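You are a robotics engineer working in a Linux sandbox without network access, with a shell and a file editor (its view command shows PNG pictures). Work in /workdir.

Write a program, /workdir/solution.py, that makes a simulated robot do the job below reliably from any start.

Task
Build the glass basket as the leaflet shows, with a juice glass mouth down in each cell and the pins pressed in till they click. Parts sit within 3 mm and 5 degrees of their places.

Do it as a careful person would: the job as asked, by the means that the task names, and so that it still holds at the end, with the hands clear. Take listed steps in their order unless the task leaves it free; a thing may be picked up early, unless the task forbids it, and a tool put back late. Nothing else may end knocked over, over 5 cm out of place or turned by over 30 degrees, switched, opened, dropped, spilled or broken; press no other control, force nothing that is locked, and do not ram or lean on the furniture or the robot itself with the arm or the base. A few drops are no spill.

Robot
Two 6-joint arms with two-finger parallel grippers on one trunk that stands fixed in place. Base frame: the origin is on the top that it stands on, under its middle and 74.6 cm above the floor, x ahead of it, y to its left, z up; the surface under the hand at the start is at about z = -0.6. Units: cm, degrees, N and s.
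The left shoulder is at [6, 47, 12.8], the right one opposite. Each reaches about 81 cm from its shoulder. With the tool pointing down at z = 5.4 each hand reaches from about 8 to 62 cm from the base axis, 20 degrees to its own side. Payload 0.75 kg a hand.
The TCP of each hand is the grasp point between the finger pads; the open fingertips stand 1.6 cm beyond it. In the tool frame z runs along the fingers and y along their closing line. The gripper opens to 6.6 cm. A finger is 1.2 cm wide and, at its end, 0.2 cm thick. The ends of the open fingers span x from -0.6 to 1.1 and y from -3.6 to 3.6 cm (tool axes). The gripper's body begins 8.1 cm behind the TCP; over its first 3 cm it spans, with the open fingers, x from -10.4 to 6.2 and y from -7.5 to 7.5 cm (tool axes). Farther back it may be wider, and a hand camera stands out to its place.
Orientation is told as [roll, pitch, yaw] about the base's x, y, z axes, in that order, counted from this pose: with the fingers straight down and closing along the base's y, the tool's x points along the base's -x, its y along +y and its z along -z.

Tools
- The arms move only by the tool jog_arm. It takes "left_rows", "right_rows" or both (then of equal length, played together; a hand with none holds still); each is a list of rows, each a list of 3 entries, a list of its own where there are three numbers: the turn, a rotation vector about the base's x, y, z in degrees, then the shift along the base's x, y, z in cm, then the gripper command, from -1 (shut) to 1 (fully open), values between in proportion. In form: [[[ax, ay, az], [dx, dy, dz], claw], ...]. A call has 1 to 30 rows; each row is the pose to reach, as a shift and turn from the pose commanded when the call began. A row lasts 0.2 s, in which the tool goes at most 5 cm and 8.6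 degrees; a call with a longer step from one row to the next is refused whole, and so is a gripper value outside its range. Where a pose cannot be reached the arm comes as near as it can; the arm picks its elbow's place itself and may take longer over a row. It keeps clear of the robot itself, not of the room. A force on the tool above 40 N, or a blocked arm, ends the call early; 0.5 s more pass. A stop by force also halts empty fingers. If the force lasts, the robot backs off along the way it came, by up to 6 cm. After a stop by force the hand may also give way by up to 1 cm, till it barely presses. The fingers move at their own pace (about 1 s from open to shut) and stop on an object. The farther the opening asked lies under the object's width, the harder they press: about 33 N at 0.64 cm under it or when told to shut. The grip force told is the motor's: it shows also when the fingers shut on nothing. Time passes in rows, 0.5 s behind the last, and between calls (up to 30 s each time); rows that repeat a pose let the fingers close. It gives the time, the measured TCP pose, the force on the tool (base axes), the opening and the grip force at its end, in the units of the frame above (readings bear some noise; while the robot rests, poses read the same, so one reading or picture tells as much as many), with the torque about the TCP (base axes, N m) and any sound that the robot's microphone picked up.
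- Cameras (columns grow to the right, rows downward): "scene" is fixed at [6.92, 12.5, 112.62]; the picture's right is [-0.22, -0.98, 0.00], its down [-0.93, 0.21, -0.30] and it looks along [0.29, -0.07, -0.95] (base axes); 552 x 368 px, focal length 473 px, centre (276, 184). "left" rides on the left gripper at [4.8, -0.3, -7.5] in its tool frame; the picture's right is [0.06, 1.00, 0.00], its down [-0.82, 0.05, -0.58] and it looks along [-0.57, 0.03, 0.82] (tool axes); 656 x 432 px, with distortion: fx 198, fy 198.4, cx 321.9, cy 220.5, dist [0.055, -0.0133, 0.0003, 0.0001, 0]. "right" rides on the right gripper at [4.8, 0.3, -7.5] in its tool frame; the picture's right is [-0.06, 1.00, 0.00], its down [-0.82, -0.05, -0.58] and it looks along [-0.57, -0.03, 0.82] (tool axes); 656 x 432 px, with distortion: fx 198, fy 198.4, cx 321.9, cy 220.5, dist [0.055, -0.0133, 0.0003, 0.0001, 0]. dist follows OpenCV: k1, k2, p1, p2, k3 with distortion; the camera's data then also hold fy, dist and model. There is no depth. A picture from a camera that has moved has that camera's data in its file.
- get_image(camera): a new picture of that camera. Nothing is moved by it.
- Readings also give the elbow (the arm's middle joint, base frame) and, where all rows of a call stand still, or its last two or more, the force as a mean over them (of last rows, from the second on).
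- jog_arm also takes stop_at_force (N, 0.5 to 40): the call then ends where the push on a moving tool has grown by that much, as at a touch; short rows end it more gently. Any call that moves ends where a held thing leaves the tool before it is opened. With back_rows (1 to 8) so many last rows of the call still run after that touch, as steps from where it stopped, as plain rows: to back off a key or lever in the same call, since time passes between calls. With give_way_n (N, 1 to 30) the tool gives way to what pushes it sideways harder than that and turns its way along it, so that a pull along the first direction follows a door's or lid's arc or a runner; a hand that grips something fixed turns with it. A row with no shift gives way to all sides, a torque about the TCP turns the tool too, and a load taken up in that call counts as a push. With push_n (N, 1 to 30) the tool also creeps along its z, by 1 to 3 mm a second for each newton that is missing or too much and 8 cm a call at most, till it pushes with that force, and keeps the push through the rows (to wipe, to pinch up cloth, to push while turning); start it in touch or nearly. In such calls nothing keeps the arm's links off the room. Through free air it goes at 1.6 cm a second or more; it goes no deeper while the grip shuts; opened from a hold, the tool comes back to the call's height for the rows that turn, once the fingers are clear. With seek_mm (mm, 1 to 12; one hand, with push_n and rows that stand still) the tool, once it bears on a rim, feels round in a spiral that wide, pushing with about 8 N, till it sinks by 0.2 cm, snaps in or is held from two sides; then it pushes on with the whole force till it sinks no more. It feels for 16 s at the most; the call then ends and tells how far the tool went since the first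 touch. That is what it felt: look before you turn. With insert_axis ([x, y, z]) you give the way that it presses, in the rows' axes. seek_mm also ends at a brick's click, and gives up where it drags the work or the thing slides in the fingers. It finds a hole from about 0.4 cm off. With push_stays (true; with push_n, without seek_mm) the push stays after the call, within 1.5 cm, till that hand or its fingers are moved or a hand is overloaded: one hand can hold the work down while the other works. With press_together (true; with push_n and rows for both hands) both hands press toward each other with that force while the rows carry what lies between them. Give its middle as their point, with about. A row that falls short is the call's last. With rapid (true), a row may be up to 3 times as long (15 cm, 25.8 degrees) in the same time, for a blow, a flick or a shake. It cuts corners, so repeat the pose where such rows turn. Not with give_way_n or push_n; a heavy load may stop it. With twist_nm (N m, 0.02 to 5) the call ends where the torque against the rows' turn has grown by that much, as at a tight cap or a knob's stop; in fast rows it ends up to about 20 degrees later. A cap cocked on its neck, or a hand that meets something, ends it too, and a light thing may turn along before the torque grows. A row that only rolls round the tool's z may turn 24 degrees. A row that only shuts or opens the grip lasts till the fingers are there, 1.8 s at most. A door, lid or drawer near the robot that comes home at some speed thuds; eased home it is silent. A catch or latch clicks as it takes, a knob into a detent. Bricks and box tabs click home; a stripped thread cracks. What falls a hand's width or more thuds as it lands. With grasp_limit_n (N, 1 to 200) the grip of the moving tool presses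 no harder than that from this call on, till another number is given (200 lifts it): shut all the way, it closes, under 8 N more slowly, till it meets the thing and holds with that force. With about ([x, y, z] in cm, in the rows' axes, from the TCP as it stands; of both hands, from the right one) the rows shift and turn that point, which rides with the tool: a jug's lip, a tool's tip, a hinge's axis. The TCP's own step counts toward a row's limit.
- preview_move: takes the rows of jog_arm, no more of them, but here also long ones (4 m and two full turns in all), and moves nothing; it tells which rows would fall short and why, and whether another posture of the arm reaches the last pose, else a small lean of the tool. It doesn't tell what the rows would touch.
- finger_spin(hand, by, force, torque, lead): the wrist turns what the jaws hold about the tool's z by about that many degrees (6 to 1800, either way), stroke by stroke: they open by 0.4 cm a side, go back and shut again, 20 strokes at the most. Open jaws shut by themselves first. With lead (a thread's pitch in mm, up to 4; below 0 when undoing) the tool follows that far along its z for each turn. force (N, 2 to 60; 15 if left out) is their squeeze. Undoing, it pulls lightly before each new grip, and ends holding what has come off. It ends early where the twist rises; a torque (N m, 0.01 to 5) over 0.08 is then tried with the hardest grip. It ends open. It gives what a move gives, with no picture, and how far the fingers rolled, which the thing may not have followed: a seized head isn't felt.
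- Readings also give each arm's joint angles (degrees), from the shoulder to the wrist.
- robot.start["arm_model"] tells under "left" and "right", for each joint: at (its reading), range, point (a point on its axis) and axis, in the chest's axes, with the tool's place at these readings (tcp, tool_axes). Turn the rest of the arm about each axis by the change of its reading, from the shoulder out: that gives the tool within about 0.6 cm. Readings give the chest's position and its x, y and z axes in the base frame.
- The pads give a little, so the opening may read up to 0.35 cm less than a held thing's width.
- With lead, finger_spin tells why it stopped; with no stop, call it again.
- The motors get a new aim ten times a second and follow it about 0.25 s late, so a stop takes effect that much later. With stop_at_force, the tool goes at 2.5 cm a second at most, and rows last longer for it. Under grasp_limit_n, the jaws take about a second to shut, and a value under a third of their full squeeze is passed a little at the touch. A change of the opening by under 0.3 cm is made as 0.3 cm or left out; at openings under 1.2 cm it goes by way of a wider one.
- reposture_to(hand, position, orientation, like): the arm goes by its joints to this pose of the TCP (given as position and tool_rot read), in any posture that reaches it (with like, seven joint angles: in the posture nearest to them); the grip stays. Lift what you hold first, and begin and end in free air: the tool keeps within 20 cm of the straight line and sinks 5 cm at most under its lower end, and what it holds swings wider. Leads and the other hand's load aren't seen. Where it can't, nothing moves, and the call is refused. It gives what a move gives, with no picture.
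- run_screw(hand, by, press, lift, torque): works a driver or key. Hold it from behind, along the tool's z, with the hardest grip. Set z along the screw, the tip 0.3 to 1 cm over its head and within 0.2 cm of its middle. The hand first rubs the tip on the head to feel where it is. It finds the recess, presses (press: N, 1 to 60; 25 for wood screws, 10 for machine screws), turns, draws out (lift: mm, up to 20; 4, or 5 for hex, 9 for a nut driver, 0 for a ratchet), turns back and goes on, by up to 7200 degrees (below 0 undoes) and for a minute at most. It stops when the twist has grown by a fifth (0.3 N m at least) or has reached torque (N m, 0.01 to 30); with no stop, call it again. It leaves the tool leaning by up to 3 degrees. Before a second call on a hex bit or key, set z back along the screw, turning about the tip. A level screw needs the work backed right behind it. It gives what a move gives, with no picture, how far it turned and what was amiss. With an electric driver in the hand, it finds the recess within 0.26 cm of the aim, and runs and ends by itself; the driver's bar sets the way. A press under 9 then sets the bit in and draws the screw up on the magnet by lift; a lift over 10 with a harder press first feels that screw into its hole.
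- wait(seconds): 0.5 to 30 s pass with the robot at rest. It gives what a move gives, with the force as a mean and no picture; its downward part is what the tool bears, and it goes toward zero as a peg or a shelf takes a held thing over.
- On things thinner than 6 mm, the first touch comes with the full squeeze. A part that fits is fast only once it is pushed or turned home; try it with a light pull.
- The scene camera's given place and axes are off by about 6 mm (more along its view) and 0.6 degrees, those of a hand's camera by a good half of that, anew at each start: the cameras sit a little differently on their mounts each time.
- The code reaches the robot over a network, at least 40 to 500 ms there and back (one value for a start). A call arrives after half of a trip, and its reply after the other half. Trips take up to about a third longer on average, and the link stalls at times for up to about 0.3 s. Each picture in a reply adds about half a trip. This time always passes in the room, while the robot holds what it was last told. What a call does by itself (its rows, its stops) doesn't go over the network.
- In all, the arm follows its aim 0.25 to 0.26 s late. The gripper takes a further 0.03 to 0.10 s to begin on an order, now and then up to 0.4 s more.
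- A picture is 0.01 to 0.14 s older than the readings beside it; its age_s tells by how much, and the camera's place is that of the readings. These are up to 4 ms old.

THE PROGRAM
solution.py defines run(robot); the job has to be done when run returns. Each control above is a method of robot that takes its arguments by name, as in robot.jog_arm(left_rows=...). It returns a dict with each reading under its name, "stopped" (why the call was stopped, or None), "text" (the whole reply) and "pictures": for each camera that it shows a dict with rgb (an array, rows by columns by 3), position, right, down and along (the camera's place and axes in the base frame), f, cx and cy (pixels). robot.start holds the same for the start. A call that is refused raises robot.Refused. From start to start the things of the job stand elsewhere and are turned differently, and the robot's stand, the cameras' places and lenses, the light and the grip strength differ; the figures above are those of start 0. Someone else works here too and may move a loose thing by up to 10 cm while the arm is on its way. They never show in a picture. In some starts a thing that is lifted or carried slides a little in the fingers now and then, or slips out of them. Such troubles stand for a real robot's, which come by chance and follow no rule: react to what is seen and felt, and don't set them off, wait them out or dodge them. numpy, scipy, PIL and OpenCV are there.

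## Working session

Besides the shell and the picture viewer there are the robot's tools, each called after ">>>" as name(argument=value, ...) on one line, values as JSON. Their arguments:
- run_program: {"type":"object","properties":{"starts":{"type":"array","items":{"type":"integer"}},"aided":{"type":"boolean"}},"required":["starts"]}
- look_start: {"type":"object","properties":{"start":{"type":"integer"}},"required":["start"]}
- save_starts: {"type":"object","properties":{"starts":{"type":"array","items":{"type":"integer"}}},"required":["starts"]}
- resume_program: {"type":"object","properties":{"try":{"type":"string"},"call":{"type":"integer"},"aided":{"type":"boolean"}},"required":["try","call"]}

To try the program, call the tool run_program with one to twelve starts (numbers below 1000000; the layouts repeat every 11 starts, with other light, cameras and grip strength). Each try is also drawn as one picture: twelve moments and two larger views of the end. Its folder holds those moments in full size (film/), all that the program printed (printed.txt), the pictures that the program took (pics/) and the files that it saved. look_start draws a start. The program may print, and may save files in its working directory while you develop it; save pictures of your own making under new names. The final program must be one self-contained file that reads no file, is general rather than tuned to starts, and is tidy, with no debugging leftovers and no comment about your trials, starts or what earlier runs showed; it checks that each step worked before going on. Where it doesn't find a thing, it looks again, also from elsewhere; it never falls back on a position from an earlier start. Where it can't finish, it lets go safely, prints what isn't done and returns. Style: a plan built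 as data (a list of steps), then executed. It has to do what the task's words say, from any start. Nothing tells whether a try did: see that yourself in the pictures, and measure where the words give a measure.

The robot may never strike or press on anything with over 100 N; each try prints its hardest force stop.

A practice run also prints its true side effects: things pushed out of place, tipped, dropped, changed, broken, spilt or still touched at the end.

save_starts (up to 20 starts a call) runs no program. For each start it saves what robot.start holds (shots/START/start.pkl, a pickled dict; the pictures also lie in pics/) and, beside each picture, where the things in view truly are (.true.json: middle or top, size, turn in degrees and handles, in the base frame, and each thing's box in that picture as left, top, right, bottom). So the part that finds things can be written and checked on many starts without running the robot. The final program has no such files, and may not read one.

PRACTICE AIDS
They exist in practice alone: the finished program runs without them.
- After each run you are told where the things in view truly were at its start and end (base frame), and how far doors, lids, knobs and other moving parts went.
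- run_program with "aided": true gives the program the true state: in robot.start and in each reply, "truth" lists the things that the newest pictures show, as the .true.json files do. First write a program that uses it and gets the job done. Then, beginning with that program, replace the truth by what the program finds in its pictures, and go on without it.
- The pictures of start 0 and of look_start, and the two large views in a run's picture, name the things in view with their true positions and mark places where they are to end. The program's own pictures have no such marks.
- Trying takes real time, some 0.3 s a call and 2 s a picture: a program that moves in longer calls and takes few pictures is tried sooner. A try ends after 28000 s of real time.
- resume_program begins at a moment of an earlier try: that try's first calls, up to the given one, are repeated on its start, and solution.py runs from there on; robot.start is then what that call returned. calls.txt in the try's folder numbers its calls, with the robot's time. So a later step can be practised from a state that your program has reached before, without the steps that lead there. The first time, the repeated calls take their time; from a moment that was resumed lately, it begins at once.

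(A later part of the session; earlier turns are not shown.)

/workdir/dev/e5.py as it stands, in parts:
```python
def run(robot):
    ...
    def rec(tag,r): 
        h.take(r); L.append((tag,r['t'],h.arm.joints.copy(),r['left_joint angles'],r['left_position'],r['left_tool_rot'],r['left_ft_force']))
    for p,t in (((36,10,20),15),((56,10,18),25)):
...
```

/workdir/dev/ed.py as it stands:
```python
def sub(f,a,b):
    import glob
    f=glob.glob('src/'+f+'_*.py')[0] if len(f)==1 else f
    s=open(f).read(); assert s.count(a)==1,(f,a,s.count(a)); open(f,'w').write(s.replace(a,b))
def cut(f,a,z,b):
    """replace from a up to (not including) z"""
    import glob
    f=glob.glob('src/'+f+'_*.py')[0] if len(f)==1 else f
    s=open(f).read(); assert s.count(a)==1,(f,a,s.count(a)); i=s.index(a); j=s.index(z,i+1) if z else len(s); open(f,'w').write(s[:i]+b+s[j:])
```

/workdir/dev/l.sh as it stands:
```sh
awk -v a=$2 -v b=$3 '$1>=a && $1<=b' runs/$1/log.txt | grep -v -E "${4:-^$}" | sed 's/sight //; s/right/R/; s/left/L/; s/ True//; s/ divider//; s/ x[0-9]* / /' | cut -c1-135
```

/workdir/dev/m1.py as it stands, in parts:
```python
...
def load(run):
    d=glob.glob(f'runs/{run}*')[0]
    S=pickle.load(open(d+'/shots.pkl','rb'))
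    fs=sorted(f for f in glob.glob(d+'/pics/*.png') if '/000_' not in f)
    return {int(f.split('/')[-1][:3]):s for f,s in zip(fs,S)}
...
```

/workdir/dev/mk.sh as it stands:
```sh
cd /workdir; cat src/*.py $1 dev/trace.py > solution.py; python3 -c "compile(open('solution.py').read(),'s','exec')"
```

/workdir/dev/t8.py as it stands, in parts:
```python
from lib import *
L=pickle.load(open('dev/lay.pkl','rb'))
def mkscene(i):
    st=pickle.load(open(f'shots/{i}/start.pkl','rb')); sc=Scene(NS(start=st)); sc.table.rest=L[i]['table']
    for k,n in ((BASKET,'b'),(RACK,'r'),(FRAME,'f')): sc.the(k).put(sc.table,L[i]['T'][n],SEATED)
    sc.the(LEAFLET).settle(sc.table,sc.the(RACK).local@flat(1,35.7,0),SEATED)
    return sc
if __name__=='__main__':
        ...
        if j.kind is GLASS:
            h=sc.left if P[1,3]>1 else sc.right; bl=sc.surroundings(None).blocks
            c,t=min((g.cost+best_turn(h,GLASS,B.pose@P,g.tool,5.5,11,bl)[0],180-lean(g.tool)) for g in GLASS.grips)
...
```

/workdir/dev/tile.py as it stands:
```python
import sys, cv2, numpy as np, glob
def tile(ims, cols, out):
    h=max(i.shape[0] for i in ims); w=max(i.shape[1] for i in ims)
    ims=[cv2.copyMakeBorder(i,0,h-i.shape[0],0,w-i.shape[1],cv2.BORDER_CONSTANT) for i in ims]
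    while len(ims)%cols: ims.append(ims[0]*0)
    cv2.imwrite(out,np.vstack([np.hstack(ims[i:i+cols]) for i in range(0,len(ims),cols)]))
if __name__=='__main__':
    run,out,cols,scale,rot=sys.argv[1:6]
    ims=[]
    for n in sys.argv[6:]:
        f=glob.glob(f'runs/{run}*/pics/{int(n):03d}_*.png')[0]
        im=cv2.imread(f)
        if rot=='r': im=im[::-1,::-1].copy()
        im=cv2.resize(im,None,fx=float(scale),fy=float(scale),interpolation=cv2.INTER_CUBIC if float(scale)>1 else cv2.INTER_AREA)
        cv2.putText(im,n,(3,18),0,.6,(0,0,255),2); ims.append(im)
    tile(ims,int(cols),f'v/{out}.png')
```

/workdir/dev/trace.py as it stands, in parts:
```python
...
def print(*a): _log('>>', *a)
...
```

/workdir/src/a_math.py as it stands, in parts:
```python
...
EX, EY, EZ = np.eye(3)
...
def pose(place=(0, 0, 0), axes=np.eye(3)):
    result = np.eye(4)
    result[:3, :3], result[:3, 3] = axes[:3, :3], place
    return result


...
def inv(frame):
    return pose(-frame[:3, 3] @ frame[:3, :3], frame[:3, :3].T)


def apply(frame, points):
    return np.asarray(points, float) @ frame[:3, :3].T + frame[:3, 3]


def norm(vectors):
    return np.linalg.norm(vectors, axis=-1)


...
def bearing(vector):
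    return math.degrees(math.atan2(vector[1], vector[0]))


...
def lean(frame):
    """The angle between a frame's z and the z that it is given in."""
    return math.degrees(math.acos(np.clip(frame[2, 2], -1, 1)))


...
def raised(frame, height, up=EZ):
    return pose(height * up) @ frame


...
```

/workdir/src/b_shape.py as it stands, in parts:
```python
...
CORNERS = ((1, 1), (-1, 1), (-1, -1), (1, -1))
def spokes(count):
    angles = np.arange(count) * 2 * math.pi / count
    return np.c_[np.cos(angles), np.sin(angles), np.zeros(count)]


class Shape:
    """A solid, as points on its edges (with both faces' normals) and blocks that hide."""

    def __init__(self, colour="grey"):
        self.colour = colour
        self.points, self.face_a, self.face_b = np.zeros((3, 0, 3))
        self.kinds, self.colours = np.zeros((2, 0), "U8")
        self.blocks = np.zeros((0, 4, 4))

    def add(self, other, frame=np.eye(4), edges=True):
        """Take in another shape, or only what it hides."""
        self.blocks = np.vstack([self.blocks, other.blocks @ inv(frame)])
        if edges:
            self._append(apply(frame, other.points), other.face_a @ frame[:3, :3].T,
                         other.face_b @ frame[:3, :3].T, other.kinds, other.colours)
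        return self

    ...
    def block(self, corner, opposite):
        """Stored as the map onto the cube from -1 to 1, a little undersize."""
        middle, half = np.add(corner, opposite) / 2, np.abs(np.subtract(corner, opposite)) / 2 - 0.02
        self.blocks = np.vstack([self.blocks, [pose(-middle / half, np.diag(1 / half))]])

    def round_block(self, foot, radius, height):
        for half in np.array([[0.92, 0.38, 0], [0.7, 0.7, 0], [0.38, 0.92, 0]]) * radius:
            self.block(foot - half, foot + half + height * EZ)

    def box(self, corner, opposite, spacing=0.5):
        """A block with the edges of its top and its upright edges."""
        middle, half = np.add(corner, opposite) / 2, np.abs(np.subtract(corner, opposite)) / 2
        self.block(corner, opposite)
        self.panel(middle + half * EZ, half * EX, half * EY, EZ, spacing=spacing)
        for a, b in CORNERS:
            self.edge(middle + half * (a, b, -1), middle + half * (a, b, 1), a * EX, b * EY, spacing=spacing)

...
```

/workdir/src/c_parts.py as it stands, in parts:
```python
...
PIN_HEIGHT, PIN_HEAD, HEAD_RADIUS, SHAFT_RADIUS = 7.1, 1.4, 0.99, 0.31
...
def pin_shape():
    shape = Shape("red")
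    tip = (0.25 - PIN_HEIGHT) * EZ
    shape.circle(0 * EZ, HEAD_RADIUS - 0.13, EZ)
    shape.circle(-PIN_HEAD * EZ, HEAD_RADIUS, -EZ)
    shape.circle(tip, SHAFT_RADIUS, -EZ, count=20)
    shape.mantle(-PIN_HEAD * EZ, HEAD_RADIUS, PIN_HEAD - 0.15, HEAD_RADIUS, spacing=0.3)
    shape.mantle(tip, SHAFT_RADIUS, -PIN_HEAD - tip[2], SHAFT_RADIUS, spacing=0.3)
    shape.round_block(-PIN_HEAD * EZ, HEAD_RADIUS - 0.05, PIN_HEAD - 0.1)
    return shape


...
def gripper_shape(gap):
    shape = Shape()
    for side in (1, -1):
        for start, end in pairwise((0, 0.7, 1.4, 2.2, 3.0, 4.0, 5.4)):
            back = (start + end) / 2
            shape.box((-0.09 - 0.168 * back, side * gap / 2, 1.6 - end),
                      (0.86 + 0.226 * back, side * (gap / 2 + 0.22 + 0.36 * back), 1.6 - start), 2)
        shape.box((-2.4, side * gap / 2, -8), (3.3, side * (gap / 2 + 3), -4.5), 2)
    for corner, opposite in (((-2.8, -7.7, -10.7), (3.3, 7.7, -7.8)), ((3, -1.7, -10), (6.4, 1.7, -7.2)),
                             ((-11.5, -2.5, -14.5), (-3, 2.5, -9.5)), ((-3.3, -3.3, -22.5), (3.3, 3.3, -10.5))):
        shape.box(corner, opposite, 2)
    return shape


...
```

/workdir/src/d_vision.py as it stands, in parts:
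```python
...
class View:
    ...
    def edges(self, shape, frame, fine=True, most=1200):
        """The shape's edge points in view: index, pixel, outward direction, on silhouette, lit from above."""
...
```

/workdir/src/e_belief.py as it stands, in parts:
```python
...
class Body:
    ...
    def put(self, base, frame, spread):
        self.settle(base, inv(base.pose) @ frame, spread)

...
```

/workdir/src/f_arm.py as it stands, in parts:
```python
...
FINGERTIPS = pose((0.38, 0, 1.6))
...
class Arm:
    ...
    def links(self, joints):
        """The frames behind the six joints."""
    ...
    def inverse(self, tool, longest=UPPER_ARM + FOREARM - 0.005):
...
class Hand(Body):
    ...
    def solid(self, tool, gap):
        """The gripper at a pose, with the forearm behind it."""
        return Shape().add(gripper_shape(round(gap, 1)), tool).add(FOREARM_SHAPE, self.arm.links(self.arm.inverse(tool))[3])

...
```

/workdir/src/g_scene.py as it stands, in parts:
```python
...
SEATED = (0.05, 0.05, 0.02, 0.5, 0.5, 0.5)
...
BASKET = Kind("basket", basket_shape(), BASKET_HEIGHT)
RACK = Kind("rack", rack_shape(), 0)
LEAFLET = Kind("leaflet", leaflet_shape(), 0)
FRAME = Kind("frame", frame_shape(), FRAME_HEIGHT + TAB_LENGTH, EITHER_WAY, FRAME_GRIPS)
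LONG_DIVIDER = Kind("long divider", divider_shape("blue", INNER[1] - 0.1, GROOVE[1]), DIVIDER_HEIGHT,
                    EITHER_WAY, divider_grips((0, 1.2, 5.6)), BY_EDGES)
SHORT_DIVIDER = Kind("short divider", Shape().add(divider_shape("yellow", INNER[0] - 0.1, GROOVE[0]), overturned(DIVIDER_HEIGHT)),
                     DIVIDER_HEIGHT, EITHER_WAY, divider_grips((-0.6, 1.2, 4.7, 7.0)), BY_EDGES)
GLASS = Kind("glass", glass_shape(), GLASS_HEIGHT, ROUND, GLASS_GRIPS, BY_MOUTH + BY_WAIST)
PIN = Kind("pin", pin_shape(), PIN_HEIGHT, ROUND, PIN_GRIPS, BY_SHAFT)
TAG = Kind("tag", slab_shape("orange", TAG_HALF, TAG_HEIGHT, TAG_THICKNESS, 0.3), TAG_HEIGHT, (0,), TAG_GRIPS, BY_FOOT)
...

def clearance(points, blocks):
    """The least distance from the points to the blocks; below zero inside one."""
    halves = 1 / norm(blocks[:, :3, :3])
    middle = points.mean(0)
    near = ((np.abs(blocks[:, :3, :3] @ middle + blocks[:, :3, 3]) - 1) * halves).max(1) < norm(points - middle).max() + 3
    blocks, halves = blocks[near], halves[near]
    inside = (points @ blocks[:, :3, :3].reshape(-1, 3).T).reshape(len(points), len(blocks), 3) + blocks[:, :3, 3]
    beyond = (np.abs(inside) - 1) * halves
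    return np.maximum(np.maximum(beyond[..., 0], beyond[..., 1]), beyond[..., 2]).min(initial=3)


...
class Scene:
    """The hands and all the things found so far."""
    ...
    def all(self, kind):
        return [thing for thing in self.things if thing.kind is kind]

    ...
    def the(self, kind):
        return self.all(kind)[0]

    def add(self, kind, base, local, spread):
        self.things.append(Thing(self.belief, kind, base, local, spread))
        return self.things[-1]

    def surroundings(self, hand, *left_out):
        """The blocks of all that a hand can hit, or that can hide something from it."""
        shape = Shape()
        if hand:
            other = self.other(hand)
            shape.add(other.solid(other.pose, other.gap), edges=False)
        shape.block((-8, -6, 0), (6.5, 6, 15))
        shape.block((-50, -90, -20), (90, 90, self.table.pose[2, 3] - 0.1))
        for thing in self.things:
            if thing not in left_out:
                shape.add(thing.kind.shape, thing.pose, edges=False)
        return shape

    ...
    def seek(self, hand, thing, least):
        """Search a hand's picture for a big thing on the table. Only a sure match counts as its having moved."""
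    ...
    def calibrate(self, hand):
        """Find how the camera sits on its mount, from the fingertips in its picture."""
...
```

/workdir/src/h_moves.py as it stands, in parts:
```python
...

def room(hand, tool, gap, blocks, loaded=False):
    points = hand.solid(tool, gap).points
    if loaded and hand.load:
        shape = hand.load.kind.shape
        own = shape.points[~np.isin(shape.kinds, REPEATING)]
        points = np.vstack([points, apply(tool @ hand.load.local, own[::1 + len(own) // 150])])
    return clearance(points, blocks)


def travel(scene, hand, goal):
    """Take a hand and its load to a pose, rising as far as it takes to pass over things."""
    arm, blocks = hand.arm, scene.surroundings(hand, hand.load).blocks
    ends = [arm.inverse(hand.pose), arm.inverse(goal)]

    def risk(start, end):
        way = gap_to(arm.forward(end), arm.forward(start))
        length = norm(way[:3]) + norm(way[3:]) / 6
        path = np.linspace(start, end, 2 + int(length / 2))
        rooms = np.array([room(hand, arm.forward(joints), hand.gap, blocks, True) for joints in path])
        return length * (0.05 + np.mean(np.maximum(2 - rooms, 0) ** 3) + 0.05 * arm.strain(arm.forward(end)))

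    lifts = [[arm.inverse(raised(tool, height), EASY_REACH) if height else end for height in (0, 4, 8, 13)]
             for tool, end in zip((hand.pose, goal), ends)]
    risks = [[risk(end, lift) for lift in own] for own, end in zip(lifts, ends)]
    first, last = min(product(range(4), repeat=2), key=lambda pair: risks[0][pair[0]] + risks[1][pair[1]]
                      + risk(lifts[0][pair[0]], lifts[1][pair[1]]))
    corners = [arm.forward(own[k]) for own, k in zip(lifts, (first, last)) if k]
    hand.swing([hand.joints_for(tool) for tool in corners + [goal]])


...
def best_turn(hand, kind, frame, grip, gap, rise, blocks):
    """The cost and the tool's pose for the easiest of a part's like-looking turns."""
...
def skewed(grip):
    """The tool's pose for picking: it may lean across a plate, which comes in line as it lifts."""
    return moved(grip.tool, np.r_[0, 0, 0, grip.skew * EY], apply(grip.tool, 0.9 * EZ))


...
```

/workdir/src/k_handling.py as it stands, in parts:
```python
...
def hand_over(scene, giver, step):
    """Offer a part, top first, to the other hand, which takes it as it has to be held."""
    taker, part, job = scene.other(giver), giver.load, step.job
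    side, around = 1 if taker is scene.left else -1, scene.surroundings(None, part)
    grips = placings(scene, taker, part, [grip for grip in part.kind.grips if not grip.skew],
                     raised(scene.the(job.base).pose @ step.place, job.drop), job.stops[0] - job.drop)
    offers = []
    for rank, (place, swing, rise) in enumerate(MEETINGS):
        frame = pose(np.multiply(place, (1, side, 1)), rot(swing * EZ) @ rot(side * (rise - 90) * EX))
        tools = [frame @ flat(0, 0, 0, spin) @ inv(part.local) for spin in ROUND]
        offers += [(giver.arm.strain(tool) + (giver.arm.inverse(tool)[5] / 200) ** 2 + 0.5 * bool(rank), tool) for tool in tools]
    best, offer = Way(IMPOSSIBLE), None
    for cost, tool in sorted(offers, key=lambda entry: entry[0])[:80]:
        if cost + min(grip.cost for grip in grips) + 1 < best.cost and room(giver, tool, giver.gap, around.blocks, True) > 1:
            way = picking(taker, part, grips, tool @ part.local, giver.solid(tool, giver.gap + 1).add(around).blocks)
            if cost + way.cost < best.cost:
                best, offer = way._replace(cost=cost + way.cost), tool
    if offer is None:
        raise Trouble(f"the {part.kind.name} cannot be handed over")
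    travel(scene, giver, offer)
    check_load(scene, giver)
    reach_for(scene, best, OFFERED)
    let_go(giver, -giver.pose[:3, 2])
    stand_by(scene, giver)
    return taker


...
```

View /workdir/v/a.png

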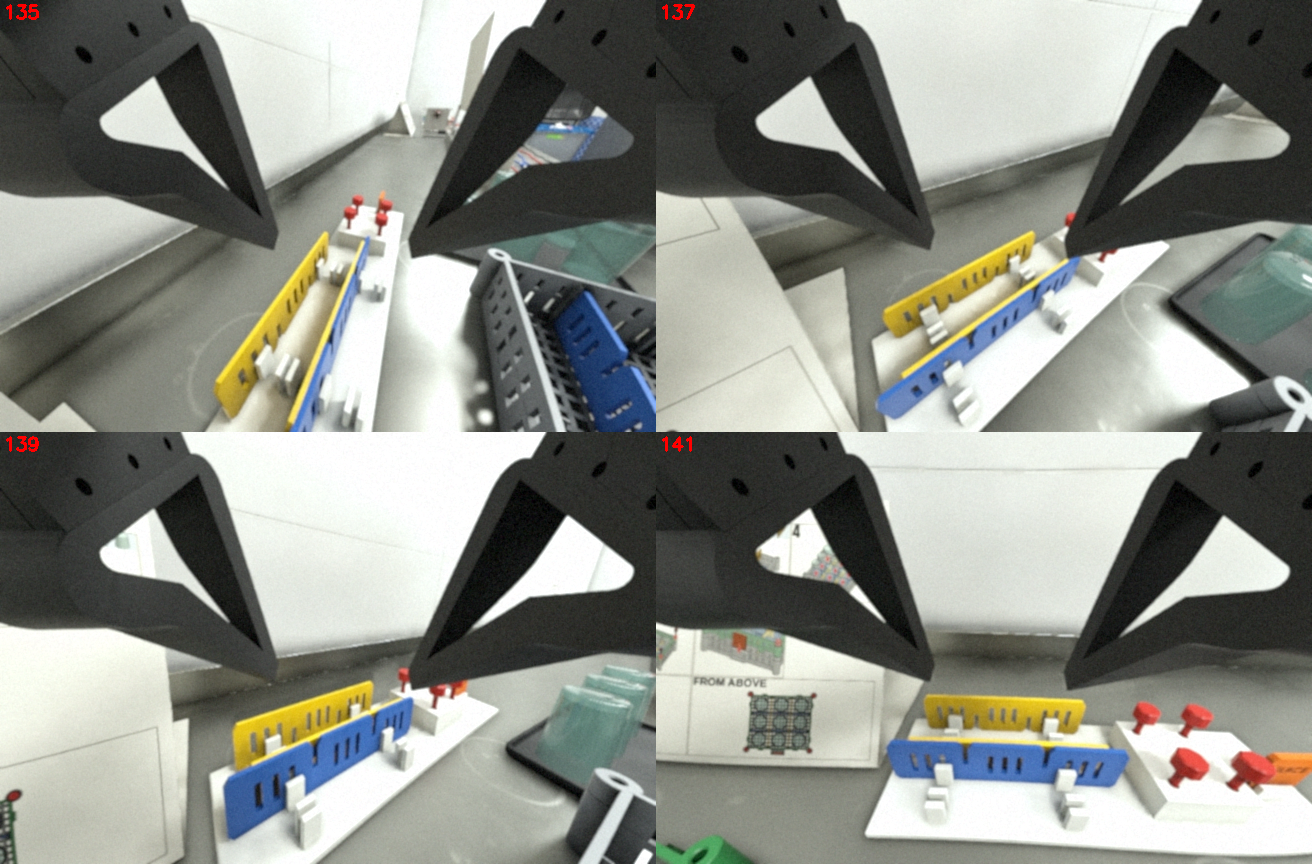

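```bash
cd /workdir && cp -r src bak/src_017 && python3 dev/t8.py 0 0 > /tmp/t8_old.txt; cat > /tmp/e1.py <<'E'
import sys; sys.path.insert(0,'dev')
from ed import *
sub('b','''    """A solid, as points on its edges (with both faces' normals) and blocks that hide."""''',
 '''    """A solid, as points on its edges (with both faces' normals), blocks that fill it, and knots along their edges."""''')
sub('b','self.points, self.face_a, self.face_b = np.zeros((3, 0, 3))','self.points, self.face_a, self.face_b, self.knots = np.zeros((4, 0, 3))')
sub('b','''"""Take in another shape, or only what it hides."""
        self.blocks = np.vstack([self.blocks, other.blocks @ inv(frame)])
''','''"""Take in another shape, or only its bulk."""
        self.blocks = np.vstack([self.blocks, other.blocks @ inv(frame)])
        self.knots = np.vstack([self.knots, apply(frame, other.knots)])
''')
sub('b','''np.diag(1 / half))]])
''','''np.diag(1 / half))]])
        lines = [np.roll(np.linspace((-1, a, b), (1, a, b), 2 + int(half[axis] / 0.6)), axis, 1)
                 for axis in range(3) for a, b in CORNERS]
        self.knots = np.vstack([self.knots, middle + half * np.unique(np.vstack(lines), axis=0)])
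        return self
''')
sub('c','''            shape.box((-0.09 - 0.168 * back, side * gap / 2, 1.6 - end),
                      (0.86 + 0.226 * back, side * (gap / 2 + 0.22 + 0.36 * back), 1.6 - start), 2)
        shape.box((-2.4, side * gap / 2, -8), (3.3, side * (gap / 2 + 3), -4.5), 2)''',
'''            shape.block((-0.09 - 0.168 * back, side * gap / 2, 1.6 - end),
                        (0.86 + 0.226 * back, side * (gap / 2 + 0.22 + 0.36 * back), 1.6 - start))
        shape.block((-2.4, side * gap / 2, -8), (3.3, side * (gap / 2 + 3), -4.5))''')
cut('c','        shape.box(corner, opposite, 2)',None,'''        shape.block(corner, opposite)
    return shape


FOREARM_SHAPE = Shape().block((-2.5, -3, -28), (2.5, 3, 2.5))
BENCH_SHAPE = Shape().block((-10, -70, -5), (85, 70, -0.1)).block((-8, -6, 0), (6.5, 6, 16)).block((-8, -4, 16), (2, 4, 70))
''')
sub('c','''PIN_HEAD - 0.1)
    return shape''','''PIN_HEAD - 0.1)
    return shape.block((-0.2, -0.2, -PIN_HEIGHT), (0.2, 0.2, -PIN_HEAD))''')
sub('f','''return Shape().add(gripper_shape(round(gap, 1)), tool).add(FOREARM_SHAPE, self.arm.links(self.arm.inverse(tool))[3])''',
'''forearm = self.arm.links(self.arm.inverse(tool))[3]
        return Shape().add(gripper_shape(round(gap, 1)), tool, edges=False).add(FOREARM_SHAPE, forearm, edges=False)''')
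cut('g','def clearance','    inside = (points','''def clearance(points, blocks):
    """The least distance from the points to the blocks, if that is under 3 cm; below zero inside one."""
    frames = np.linalg.inv(blocks)
    low, high = (frames[:, :3, 3] + sign * (np.abs(frames[:, :3, :3]).sum(2) + 3) for sign in (-1, 1))
    near = ((high > points.min(0)) & (low < points.max(0))).all(1)
    points = points[((points > low[near].min(0, initial=math.inf)) & (points < high[near].max(0, initial=-math.inf))).all(1)]
    blocks, halves = blocks[near], 1 / norm(blocks[near, :3, :3])
''')
cut('g','        """The blocks of all that a hand','        for thing in self.things:\n            if thing not in left_out','''        """All that a hand can hit, or that can hide something from it."""
        shape = Shape().add(BENCH_SHAPE, self.table.pose, edges=False)
        if hand:
            other = self.other(hand)
            shape.add(other.solid(other.pose, other.gap), edges=False)
''')
cut('h','def room','def travel','''def room(hand, tool, gap, around, loaded=False):
    solid = hand.solid(tool, gap)
    if loaded and hand.load:
        solid.add(hand.load.kind.shape, tool @ hand.load.local, edges=False)
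    return min(clearance(solid.knots, around.blocks), clearance(around.knots, solid.blocks))


''')
import re,glob
for f in glob.glob('src/[hk]_*.py'):
    s=open(f).read()
    s=re.sub(r'(surroundings\([^)]*\))\.blocks',r'\1',s).replace('around.blocks, True','around, True').replace('.add(around).blocks','.add(around)')
    s=re.sub(r'(?<![.\w])blocks\b','around',s)
    open(f,'w').write(s)
E
python3 /tmp/e1.py; sed -i 's/surroundings(None).blocks/surroundings(None)/' dev/t8.py; sh dev/mk.sh; cat dev/lib.py | head -20; time python3 dev/t8.py 0 0; cat /tmp/t8_old.txt
```

```text
import os; os.environ["OPENBLAS_NUM_THREADS"]="1"
import sys,pickle,glob,time; sys.path.insert(0,'dev')
for f in sorted(glob.glob('src/*.py')): exec(compile(open(f).read(),f,'exec'))
from tile import tile
np.set_printoptions(suppress=True,linewidth=200,precision=2)
def draw(view,items,scale=1,reach=2):
    im=cv2.resize(np.clip(255*(view.rgb[:,:,::-1]/255)**.8*(.6+.4*view.clear[...,None])+30*(1-view.clear[...,None])*[1,0,0],0,255).astype(np.uint8),None,fx=scale,fy=scale,interpolation=cv2.INTER_CUBIC)
    for sh,T in items:
        i,f,nn,w=view.measure(sh,T,reach); px=view.pixels(apply(T,sh.points[i]))
        for p,q,ww in zip(px,f,w):
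            a=((p+.5)*scale).astype(int); im[a[1]-(scale>1):a[1]+1,a[0]-(scale>1):a[0]+1]=(0,255,255) if ww>.2 and norm(p-q)<.8 else (255,0,255)
    return im[::-1,::-1].copy()
from types import SimpleNamespace as NS
def view7(i,k,_c={}):
    from s7 import shots
    if 'L' not in _c: _c['L']=pickle.load(open('dev/lay.pkl','rb'))
    P,M=_c['L'][i]['cams'][k]; return View(shots(i)[k]['pic'],NS(pose=P,gap=6.6,camera=NS(pose=P@M))),_c['L'][i]
0 | lo 1.5l t30 s3 | sh 1.6r t30 s0 | sh 2.2r t38 s-3 
1 | sh 3.1l t30 s9 | pi 2.3r t67 s0 
2 | lo 2.0l t30 s6 | lo 4.7r t30 s-3 | sh 1.7r t30 s0 
3 | sh 2.2l t30 s6 
4 | sh 1.9l t30 s6 | sh 11.5r t46 s-9 | pi 2.5r t67 s0 
5 | sh 1.5r t30 s0 | sh 2.2r t38 s-3 
6 | sh 1.5l t30 s3 | sh 5.0l t30 s12 
7 | lo 1.9l t30 s6 | sh 5.1l t38 s12 | sh 1.8r t38 s0 | pi 1.5r t60 s0 
8 
9 | sh 2.0l t30 s6 | sh 1.9r t38 s0 | pi 1.7r t60 s0 
10 | sh 4.4r t38 s-9 
0 | sh 1.6r t30 s-3 | sh 2.2r t38 s-3 
1 | sh 3.1l t30 s9 | pi 2.3r t67 s0 
2 | lo 2.8l t38 s6 | sh 1.6r t46 s-3 
3 | sh 2.2r t38 s-3 
4 | sh 1.7l t38 s3 | sh 6.0r t46 s-9 | pi 2.5r t67 s0 
5 | sh 1.5r t30 s-3 | sh 2.2r t38 s-3 
6 | sh 4.9l t38 s12 
7 | sh 4.1l t46 s9 | sh 1.9r t38 s-3 | pi 1.5r t60 s0 
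8 
9 | sh 2.0l t38 s6 | sh 1.9r t38 s-3 | pi 1.7r t60 s0 
10 | sh 4.0r t46 s-3 
real	0m49.688s
user	0m49.125s
sys	0m0.532s
```

```bash
cd /workdir && cat > dev/t9.py <<'E'
from t8 import *
def who(sc,h,tool,gap,part):
    so=h.solid(tool,gap); out=[]
    for nm,sh in [('bench',Shape().add(BENCH_SHAPE,sc.table.pose,edges=False))]+[(t.kind.name,Shape().add(t.kind.shape,t.pose,edges=False)) for t in sc.things if t is not part]:
        a,b=clearance(so.knots,sh.blocks),clearance(sh.knots,so.blocks)
        if min(a,b)<.7: out.append(f'{nm} {a:.2f}/{b:.2f} blk{np.argmin([clearance(sh.knots,so.blocks[k:k+1]) for k in range(len(so.blocks))])}')
    return out
if __name__=='__main__':
  for i,k,side,tilt,skew in((2,1,0,38,6),(4,3,1,46,-9),(7,3,0,46,9),(6,3,0,38,12),(10,3,1,46,-3),(3,3,1,38,-3)):
    sc=mkscene(i); D=sc.all(LONG_DIVIDER)+sc.all(SHORT_DIVIDER); h=sc.hands[side]
    for d in D[:k]: sc.things.remove(d)
    p=D[k]
    for g in p.kind.grips:
        if g.skew==skew and abs(180-lean(g.tool)-tilt)<1:
            c,t=best_turn(h,p.kind,p.pose,skewed(g),1.6,3.4,sc.surroundings(None,p))
            if t is not None: print(i,k,side,tilt,skew,(g.tool@FINGERTIPS)[1,3].round(1),round(g.cost,1),round(c,1),who(sc,h,t,1.6,p))
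E
python3 dev/t9.py
```

```text
2 1 0 38 6 -5.6 1.9 18.5 ['leaflet -0.49/-0.48 blk14', 'rack 0.64/0.55 blk7', 'short divider 0.66/0.60 blk4']
4 3 1 46 -9 -7.0 3.8 7.4 ['pin 0.58/0.54 blk14', 'pin 0.32/0.37 blk15', 'pin 0.24/-0.07 blk6']
7 3 0 46 9 -7.0 3.8 60.8 ['leaflet -0.66/-1.24 blk14']
6 3 0 38 12 0.6 4.3 0.6 ['leaflet 0.51/0.67 blk17']
6 3 0 38 12 -1.2 4.3 7.7 ['leaflet -0.11/-0.07 blk17']
6 3 0 38 12 -4.7 4.7 69.3 ['leaflet -0.71/-1.55 blk17', 'rack 0.90/0.65 blk7']
6 3 0 38 12 -7.0 5.3 49.4 ['leaflet -0.68/-1.21 blk17']
10 3 1 46 -3 -7.0 1.8 10.6 ['rack 0.63/0.83 blk0', 'pin 0.32/0.19 blk15', 'pin 0.28/-0.21 blk6']
3 3 1 38 -3 -7.0 1.5 0.4 ['rack 0.68/0.89 blk0']
```

```bash
cd /workdir && cat > dev/lay2.py <<'E'
import pickle,glob
L={}
for d in sorted(glob.glob('runs/01[45]_start*')):
    i=int(d.split('start')[1])%11; F=pickle.load(open(d+'/trace.pkl','rb'))['fits']
    f=next(f for f in F if f['kind']=='long divider'); L[i]={k:p for k,p in f['all'] if k in('basket','rack','frame','leaflet')}
pickle.dump(L,open('dev/lay2.pkl','wb')); print(sorted(L))
E
python3 dev/lay2.py; python3 - <<'E'
import sys; sys.path.insert(0,'dev')
from ed import *
cut('dev/t8.py',"L=pickle","    return sc","""L=pickle.load(open('dev/lay2.pkl','rb'))
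def mkscene(i):
    st=pickle.load(open(f'shots/{i}/start.pkl','rb')); sc=Scene(NS(start=st)); sc.table.rest=pose(L[i]['rack'][2,3]*EZ)
    for k in (BASKET,RACK,FRAME,LEAFLET): sc.the(k).put(sc.table,L[i][k.name],SEATED)
""")
E
python3 dev/t8.py 0 0; cat > /tmp/x.py <<'E'
import sys; sys.path.insert(0,'dev')
from t9 import *
F=pickle.load(open('runs/015_start22/trace.pkl','rb'))['fits']; f=[f for f in F if f['n']==692][-1]
sc=mkscene(0); K={k.name:k for k in(BASKET,RACK,FRAME,LEAFLET,PIN,TAG,GLASS,LONG_DIVIDER,SHORT_DIVIDER)}; sc.things=[]
for k,p in f['all']: sc.add(K[k],sc.table,inv(sc.table.pose)@p,SEATED)
for dz in(-2,-2.7,-3.3,-4): print(dz,who(sc,sc.right,raised(f['tool'],dz),3.57,None))
print([apply(inv(raised(f['tool'],-2.7)),p[:3,3]) for k,p in f['all'] if k=='pin'])
E
python3 /tmp/x.py
```

```text
[0, 1, 2, 3, 4, 5, 6, 7, 8, 9, 10]
0 | sh 1.7r t30 s0 | sh 2.3r t38 s-3 
1 | sh 1.5l t46 s3 | pi 2.3r t67 s0 
2 | lo 3.9l t30 s9 | sh 1.7r t30 s0 
3 | sh 1.7l t38 s3 
4 | ta 38.0r t5 s0 
5 | sh 1.5r t30 s0 | sh 2.1l t38 s3 
6 | sh 1.5l t30 s3 | sh 2.2l t38 s6 
7 | sh 3.7l t30 s9 | sh 1.8r t38 s0 
8 
9 | sh 2.0l t30 s6 | sh 2.0r t38 s-3 | pi 1.8r t60 s0 
10 | sh 3.5l t38 s9 
-2 ['pin -0.05/-0.80 blk14']
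-2.7 ['pin 0.06/-1.34 blk14']
-3.3 ['pin 0.42/-1.35 blk14']
-4 ['pin 0.29/-1.34 blk14']
[array([ 15.75,  19.07, -19.43]), array([-9.24, 26.78, -0.77]), array([ 1.66,  6.94, -9.16])]
```

```bash
cd /workdir && python3 - <<'E'
import pickle,numpy as np
np.set_printoptions(suppress=True,precision=1)
L=pickle.load(open('dev/lay2.pkl','rb'))
for i in range(11): print(i,*[f"{k[0]}{L[i][k][:3,3]}" for k in('basket','rack','leaflet')])
E
```

```text
0 b[32.6 -1.1  6.7] r[49.7 -1.2 -0.3] l[52.5 49.1 -0.2]
1 b[33.9  5.1  6.3] r[50.7  3.8 -0.7] l[52.6 41.2 -0.7]
2 b[33.7 -2.3  5.9] r[50.9 -3.8 -1.1] l[57.5 31.3 -1.2]
3 b[27.9  7.8  6.3] r[47.7  5.4 -0.7] l[53.8 39.9 -0.8]
4 b[24.   7.2  6. ] r[40.7  5.6 -1. ] l[46.3 40.7 -1. ]
5 b[29.4 -1.5  6.3] r[48.7 -1.7 -0.7] l[56.3 49.8 -0.7]
6 b[30.5  2.5  6.6] r[50.   2.6 -0.4] l[53.  39.  -0.4]
7 b[32.9  5.5  6.1] r[50.   1.4 -0.9] l[58.3 36.6 -1. ]
8 b[28.9  5.6  6.6] r[49.1  8.5 -0.5] l[48.5 44.4 -0.5]
9 b[33.3  6.   6.4] r[49.1  3.7 -0.7] l[57.1 38.2 -0.7]
10 b[33.9  3.5  6.2] r[49.   2.2 -0.8] l[48.4 37.7 -0.7]
```

```bash
cd /workdir && sh dev/l.sh 014_start15 0 20 'slide' | head -24; ls shots | head -50 | tr '\n' ' '; ls runs/014_start15/film runs/014_start15/pics | head -20 | tr '\n' ' '
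```

```text
1 calibrate L [.02 -.49 .75 .03 .22 -.26]
2 calibrate R [-.12 -.1 .69 -.29 -.08 .15]
3 travel L [35.7 34.2 29.6] off [.04 .11 .39 .03 .1 -.21] q [-23 -3 80 -0 106 -5]
4 seek L pic4 frame 0.84 n524 [-2.64 3.79 -.66 .56 -2.37 -15.2] at [28.6 38.9 3.91]
5 travel L [43.1 30.8 22.6] off [-.34 .19 -.08 -.18 .37 -.31] q [-25 -8 103 4 58 -10]
6 seek L pic6 leaflet 0.71 n111 [-5.69 4.66 0 -.02 .02 1.42] at [46.3 40.7 -1.03]
7 travel L [27 7.21 30.3] off [-.2 -.32 -.21 .17 -.24 .17] q [-66 7 69 8 83 -22]
8 seek L pic8 basket 0.90 n668 [-8.39 5.04 -.24 .11 .04 4.87] at [23.6 7.18 6.12]
9 travel L [43.2 3.74 23.8] off [-.2 .09 -.1 .09 .04 -.3] q [-53 20 68 13 56 -22]
10 seek L pic10 rack 0.65 n645 [-9.79 3.23 .13 .08 -.35 -2.89] at [40.1 5.11 -1.03]
11 travel L [35.6 24 27.9] off [.32 .27 .31 .21 .2 .94] q [-19 -6 94 -35 82 78]
12 L pic12 basket 0.81 n1092 [-.18 -.03 -.07 .39 .63 -.22] at [23.5 6.87 6]
13 travel R [13 -9.13 30] off [-.25 -.09 -.15 -.38 -.21 .36] q [83 -17 102 -8 59 13]
14 R pic14 basket 0.80 n1106 [.95 -.15 -.49 -.94 -.79 1.72] at [24.1 7.11 5.97]
15 travel R [33.3 -8.99 21.7] off [-.01 .02 -.14 -.2 .42 .38] q [63 4 94 -27 58 51]
16 R pic16 rack 0.77 n749 [.2 -.2 -.02 -.21 -.21 -.23] at [40.7 5.42 -1.02]
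16 == choose long 0.2 L tip [0 0 -2.6] tilt 20 skew 0 from [40.7 5.42 5.38]
17 travel R [13 -8.9 30] off [.07 -.16 .01 -.36 -.26 -.37] q [83 -17 102 -8 60 12]
18 travel L [40.7 5.61 9.52] off [-.33 .25 -.13 0 -.11 -.44] q [-45 29 76 -16 60 53]
19 L pic19 rack 0.64 n781 [.06 .1 -.07 .09 -.26 .02] at [40.7 5.57 -1.03]
19 L pic19 long 0.72 n163 [-.02 -.02 .01 .07 -.99 -.03] at [40.7 5.55 5.38]
20 grip L 1.6 1.56 0.1 moved [.08 -.08 .02 -.1 -.09 .04]
0 1 10 2 3 4 5 6 7 8 9 runs/014_start15/film: 00_0s.png 01_40s.png 02_90s.png 03_133s.png 04_195s.png 05_313s.png 06_435s.png 07_673s.png 08_789s.png 09_923s.png 10_1139s.png 11_1291s.png  runs/014_start15/pics: 000_left.json 000_left.png 000_right.json 000_right.png 000_scene.json 
```

>>> save_starts(starts=[110,111,112,113,114,115,116,117,118,119,120,125,136,147,122,123,124,129,131,128])

```text
shots/110: start.pkl, 
shots/111: start.pkl, 
shots/112: start.pkl, 
shots/113: start.pkl, 
shots/114: start.pkl, 
shots/115: start.pkl, 
shots/116: start.pkl, 
shots/117: start.pkl, 
shots/118: start.pkl, 
shots/119: start.pkl, 
shots/120: start.pkl, 
shots/125: start.pkl, 
shots/136: start.pkl, 
shots/147: start.pkl, 
shots/122: start.pkl, 
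shots/123: start.pkl, 
shots/124: start.pkl, 
shots/129: start.pkl, 
shots/131: start.pkl, 
shots/128: start.pkl, 
```

```bash
cd /workdir && python3 - <<'E'
import pickle,cv2,numpy as np,glob
ids=sorted([int(d.split('/')[1]) for d in glob.glob('shots/*')],key=lambda i:(i%11,i))
ims=[]
for i in ids:
    st=pickle.load(open(f'shots/{i}/start.pkl','rb')); im=cv2.resize(st['pictures']['scene']['rgb'][20:330,70:500,::-1],None,fx=.5,fy=.5,interpolation=cv2.INTER_AREA).copy()
    cv2.putText(im,f'{i}:{i%11}',(2,14),0,.5,(0,0,255),2); ims.append(im)
ims+=[ims[0]*0]*(-len(ims)%7)
cv2.imwrite('v/a.png',np.vstack([np.hstack(ims[k:k+7]) for k in range(0,len(ims),7)]))
E
```

```text
(no output)
```

View /workdir/v/a.png

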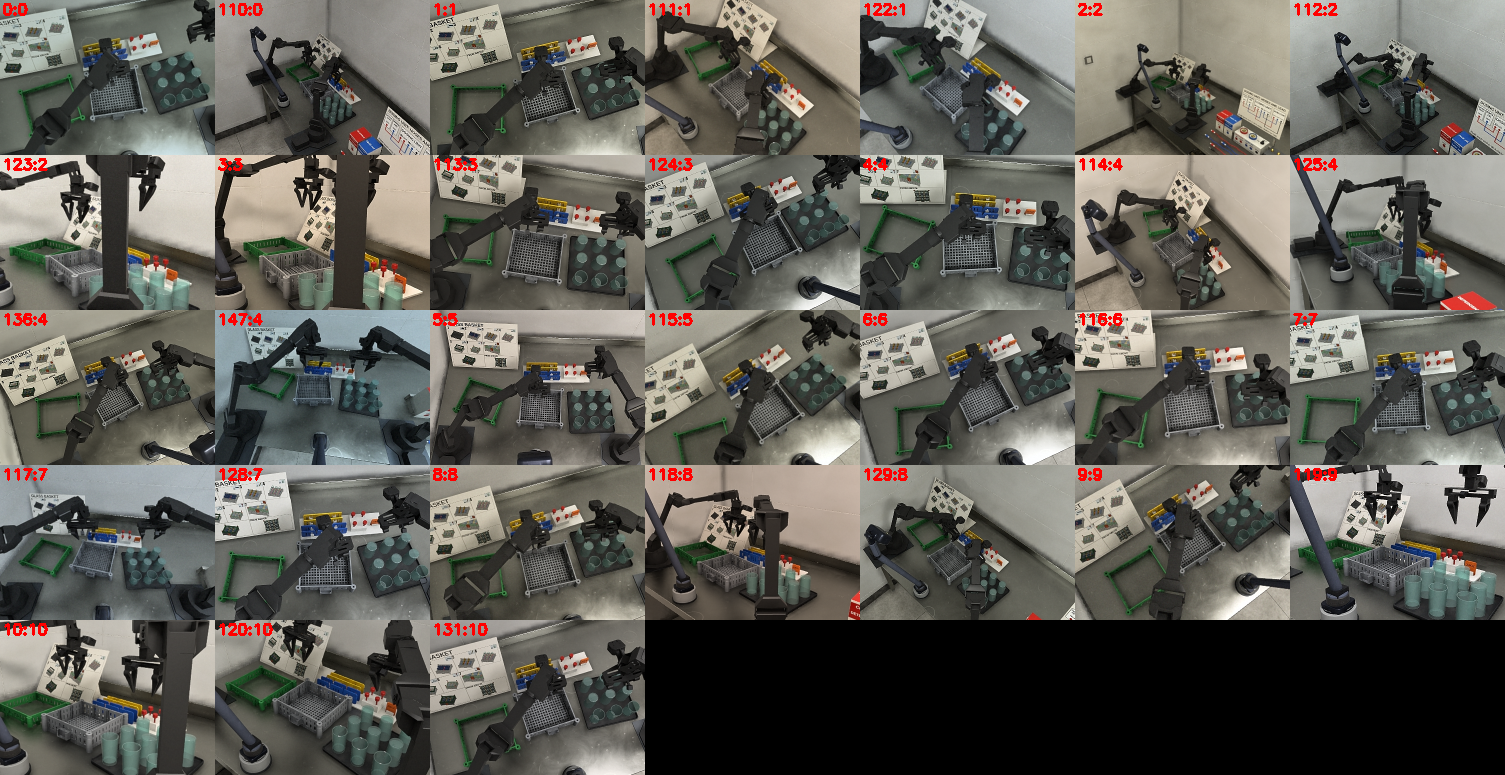

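```bash
cd /workdir && cat > dev/t10.py <<'E'
from lib import *
ids=sorted([int(d.split('/')[1]) for d in glob.glob('shots/*') if int(d.split('/')[1])>=int(sys.argv[1])],key=lambda i:(i%11,i))
for i in ids:
    st=pickle.load(open(f'shots/{i}/start.pkl','rb')); sc=Scene(NS(start=st,get_image=lambda camera:st)); sc.calibrate(sc.left); B=sc.the(BASKET)
    ok=sc.seek(sc.left,B,.5); print(i,i%11,ok,B.pose[:2,3].round(1),round(bearing(B.pose[:3,0])),sc.left.arm.shoulder[:2].round(1),st['left_position'][:2],end=' | ' if ids.index(i)%2==0 else '\n')
E
python3 dev/t10.py 0; grep -h -A3 -i "basket" runs/014_start15/printed.txt | head -5; python3 - <<'E'
import cv2,numpy as np
a=cv2.imread('/workdir/runs/014_start15/film/00_0s.png');b=cv2.imread('/workdir/runs/014_start15/pics/000_scene.png');c=cv2.imread('/workdir/runs/014_start15/pics/000_left.png')[::-1,::-1]
cv2.imwrite('/workdir/v/a.png',np.hstack([cv2.resize(x,(480,320)) for x in(a,b,c)]))
E
```

```text
0 0 True [33.2 -0.4] -1 [ 6. 47.] [35.23, 2.96] | 110 0 True [33.6 -0.2] 0 [ 6. 47.] [28.19, 6.21]
1 1 True [34.4  5.8] 11 [ 6. 47.] [34.22, 8.34] | 111 1 False [32.  2.] 0 [ 6. 47.] [33.25, 11.64]
122 1 True [34.6  5.7] 11 [ 6. 47.] [27.68, 7.99] | 2 2 True [34.6 -1.7] -10 [ 6. 47.] [28.7, 2.37]
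112 2 True [34.6 -1.6] -10 [ 6. 47.] [28.86, -0.13] | 123 2 True [34.5 -1.7] -10 [ 6. 47.] [34.81, 5.59]
3 3 True [27.7  7.8] -3 [ 6. 47.] [33.51, 10.91] | 113 3 True [27.9  7.8] -3 [ 6. 47.] [33.38, 11.26]
124 3 True [27.8  8. ] -3 [ 6. 47.] [33.72, 10.1] | 4 4 True [29.8  6.1] 6 [ 6. 47.] [34.13, 8.64]
114 4 False [32.  2.] 0 [ 6. 47.] [33.28, 11.47] | 125 4 True [23.6  6.6] 6 [ 6. 47.] [34.44, 7.32]
136 4 True [29.9  6. ] 6 [ 6. 47.] [34.5, 7.15] | 147 4 False [32.  2.] 0 [ 6. 47.] [34.73, 6.02]
5 5 True [29.6 -1.3] -1 [ 6. 47.] [28.75, 2.24] | 115 5 True [29.6 -1.3] -1 [ 6. 47.] [35.15, 3.24]
6 6 True [30.5  1.9] 7 [ 6. 47.] [35.01, 4.32] | 116 6 True [30.3  2.2] 7 [ 6. 47.] [35.05, 4.17]
7 7 True [32.8  5.9] -15 [ 6. 47.] [34.83, 5.4] | 117 7 True [32.8  5.8] -14 [ 6. 47.] [33.64, 10.42]
128 7 True [33.   5.7] -14 [ 6. 47.] [28.18, 6.12] | 8 8 True [28.8  5.6] 0 [ 6. 47.] [32.86, 12.65]
118 8 True [28.9  5.9] 0 [ 6. 47.] [34.33, 7.92] | 129 8 True [28.8  5.7] 0 [ 6. 47.] [33.62, 10.65]
9 9 True [33.3  5.9] -5 [ 6. 47.] [33.45, 10.88] | 119 9 False [32.  2.] 0 [ 6. 47.] [34.09, 8.46]
10 10 True [30.2  3.3] 5 [ 6. 47.] [33.72, 10.13] | 120 10 False [32.  2.] 0 [ 6. 47.] [33.77, 10.14]
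131 10 True [29.9  3.3] 5 [ 6. 47.] [35.0, 3.98] | 
```

View /workdir/v/a.png

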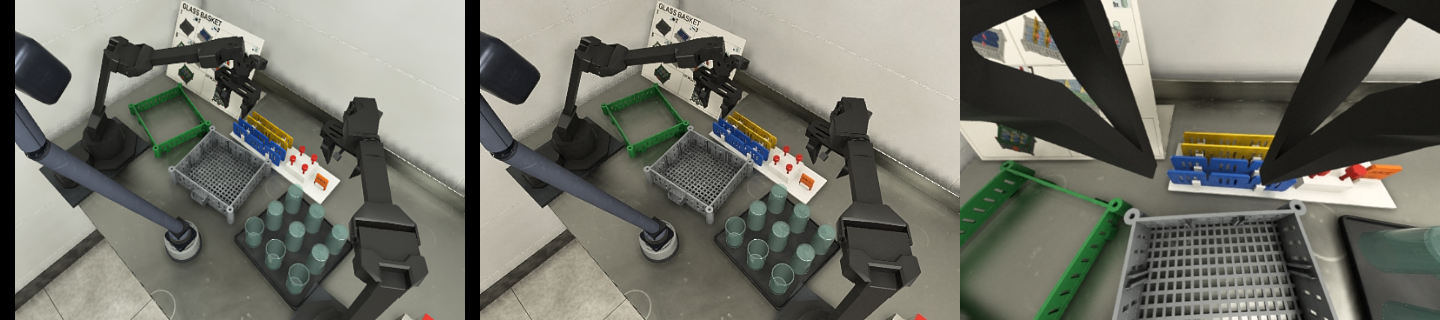

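```bash
cd /workdir && python3 - <<'E'
import pickle,cv2,numpy as np,glob
ims=[]
for i in (4,114,125,136,147,1,111,9,119,10,120,131):
    st=pickle.load(open(f'shots/{i}/start.pkl','rb')); im=cv2.resize(st['pictures']['left']['rgb'][::-1,::-1,::-1][110:],None,fx=.45,fy=.45,interpolation=cv2.INTER_AREA).copy()
    cv2.putText(im,f'{i}:{i%11} x{st["left_position"][0]}',(2,14),0,.5,(0,0,255),2); ims.append(im)
cv2.imwrite('v/a.png',np.vstack([np.hstack(ims[k:k+4]) for k in range(0,len(ims),4)]))
E
```

```text
(no output)
```

View /workdir/v/a.png

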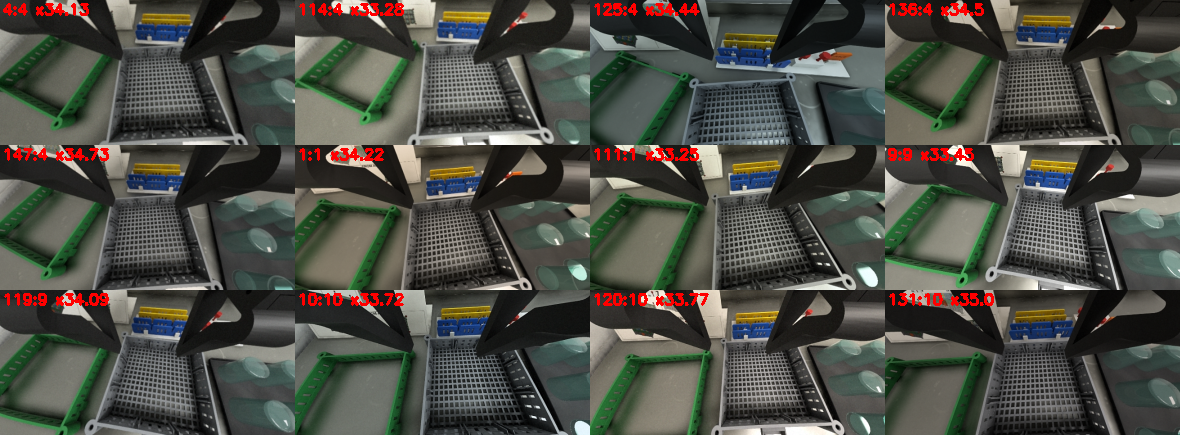

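```bash
cd /workdir && cat dev/g1.py | head -30; cat > /tmp/x.py <<'E'
import sys; sys.path.insert(0,'dev')
from lib import *
ims=[]
for i in (119,118,125,9,147,124):
    p=pickle.load(open(f'shots/{i}/start.pkl','rb'))['pictures']['scene']; R=np.array([p[k] for k in('right','down','along')])
    pr=lambda X:(lambda c:c[:,:2]/c[:,2:]*p['f']+(p['cx'],p['cy']))((np.array(X,float)-p['position'])@R.T)
    im=cv2.resize(p['rgb'][:,:,::-1],None,fx=2,fy=2).copy()
    for z,r,x in((0,5,0),(5,5,0),(10,2.5,0),(20,2.5,0),(30,2.5,0),(40,2.5,0)):
        cv2.polylines(im,[(2*pr(spokes(24)*r+(x,0,z-.6))).astype(np.int32)],True,(0,255,255),1)
    for e,c in((EX,(0,0,255)),(EY,(0,255,0))): cv2.polylines(im,[(2*pr([0*e,10*e])).astype(np.int32)],True,c,1)
    c=(2*pr([(0,0,15)])[0]).astype(int); im=np.pad(im,((400,400),(400,400),(0,0))); ims.append(im[c[1]+160:c[1]+600,c[0]+270:c[0]+530])
cv2.imwrite('v/a.png',np.hstack([i for i in ims if i.shape==(440,260,3)]))
E
python3 /tmp/x.py
```

```text
from show import *
def cases(pattern,test):
    for d in sorted(glob.glob('runs/'+pattern)):
        for e in pickle.load(open(d+'/trace.pkl','rb'))['fits']:
            if test(e): yield d,e
def held(e): return norm((inv(e['tool0'])@e['prior'])[:3,3])<2 and e['gap']<5.6
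def view0(d,e): return View(loadpic(d,e['n']),NS(pose=e['tool0'],gap=e['gap'],camera=NS(pose=e['cam0'])))
if __name__=='__main__':
    C=list(cases('013*',lambda e:e['kind']=='glass' and held(e)))
    s=np.array([e['score'] for d,e in C]); print(len(C),np.percentile(s,[0,5,10,25,50,75,100]))
    ims=[]
    for k in [i for i,(d,e) in enumerate(C) if (d[-1],e['n'])==('0',492)]+list(np.linspace(50,len(C)-1,7).astype(int)):
        d,e=C[k]; v=view0(d,e); g=v.map('glass'); m=(g>.35)&(v.clear>0); c=np.median(v.rgb[m],0); print(d,e['n'],round(e['score'],2),c,np.percentile(v.rgb[m][:,1],[10,90]))
        crop=lambda a:a[::-1,::-1][160:370,255:415]
        col=[crop(v.rgb[...,::-1]),crop(np.dstack([g*200+30]*3)),crop(np.dstack([255-norm(v.rgb-c*.9)*2]*3))]
        ims.append(np.vstack(col).clip(0,255).astype(np.uint8))
    cv2.imwrite('v/a.png',np.hstack(ims))
```

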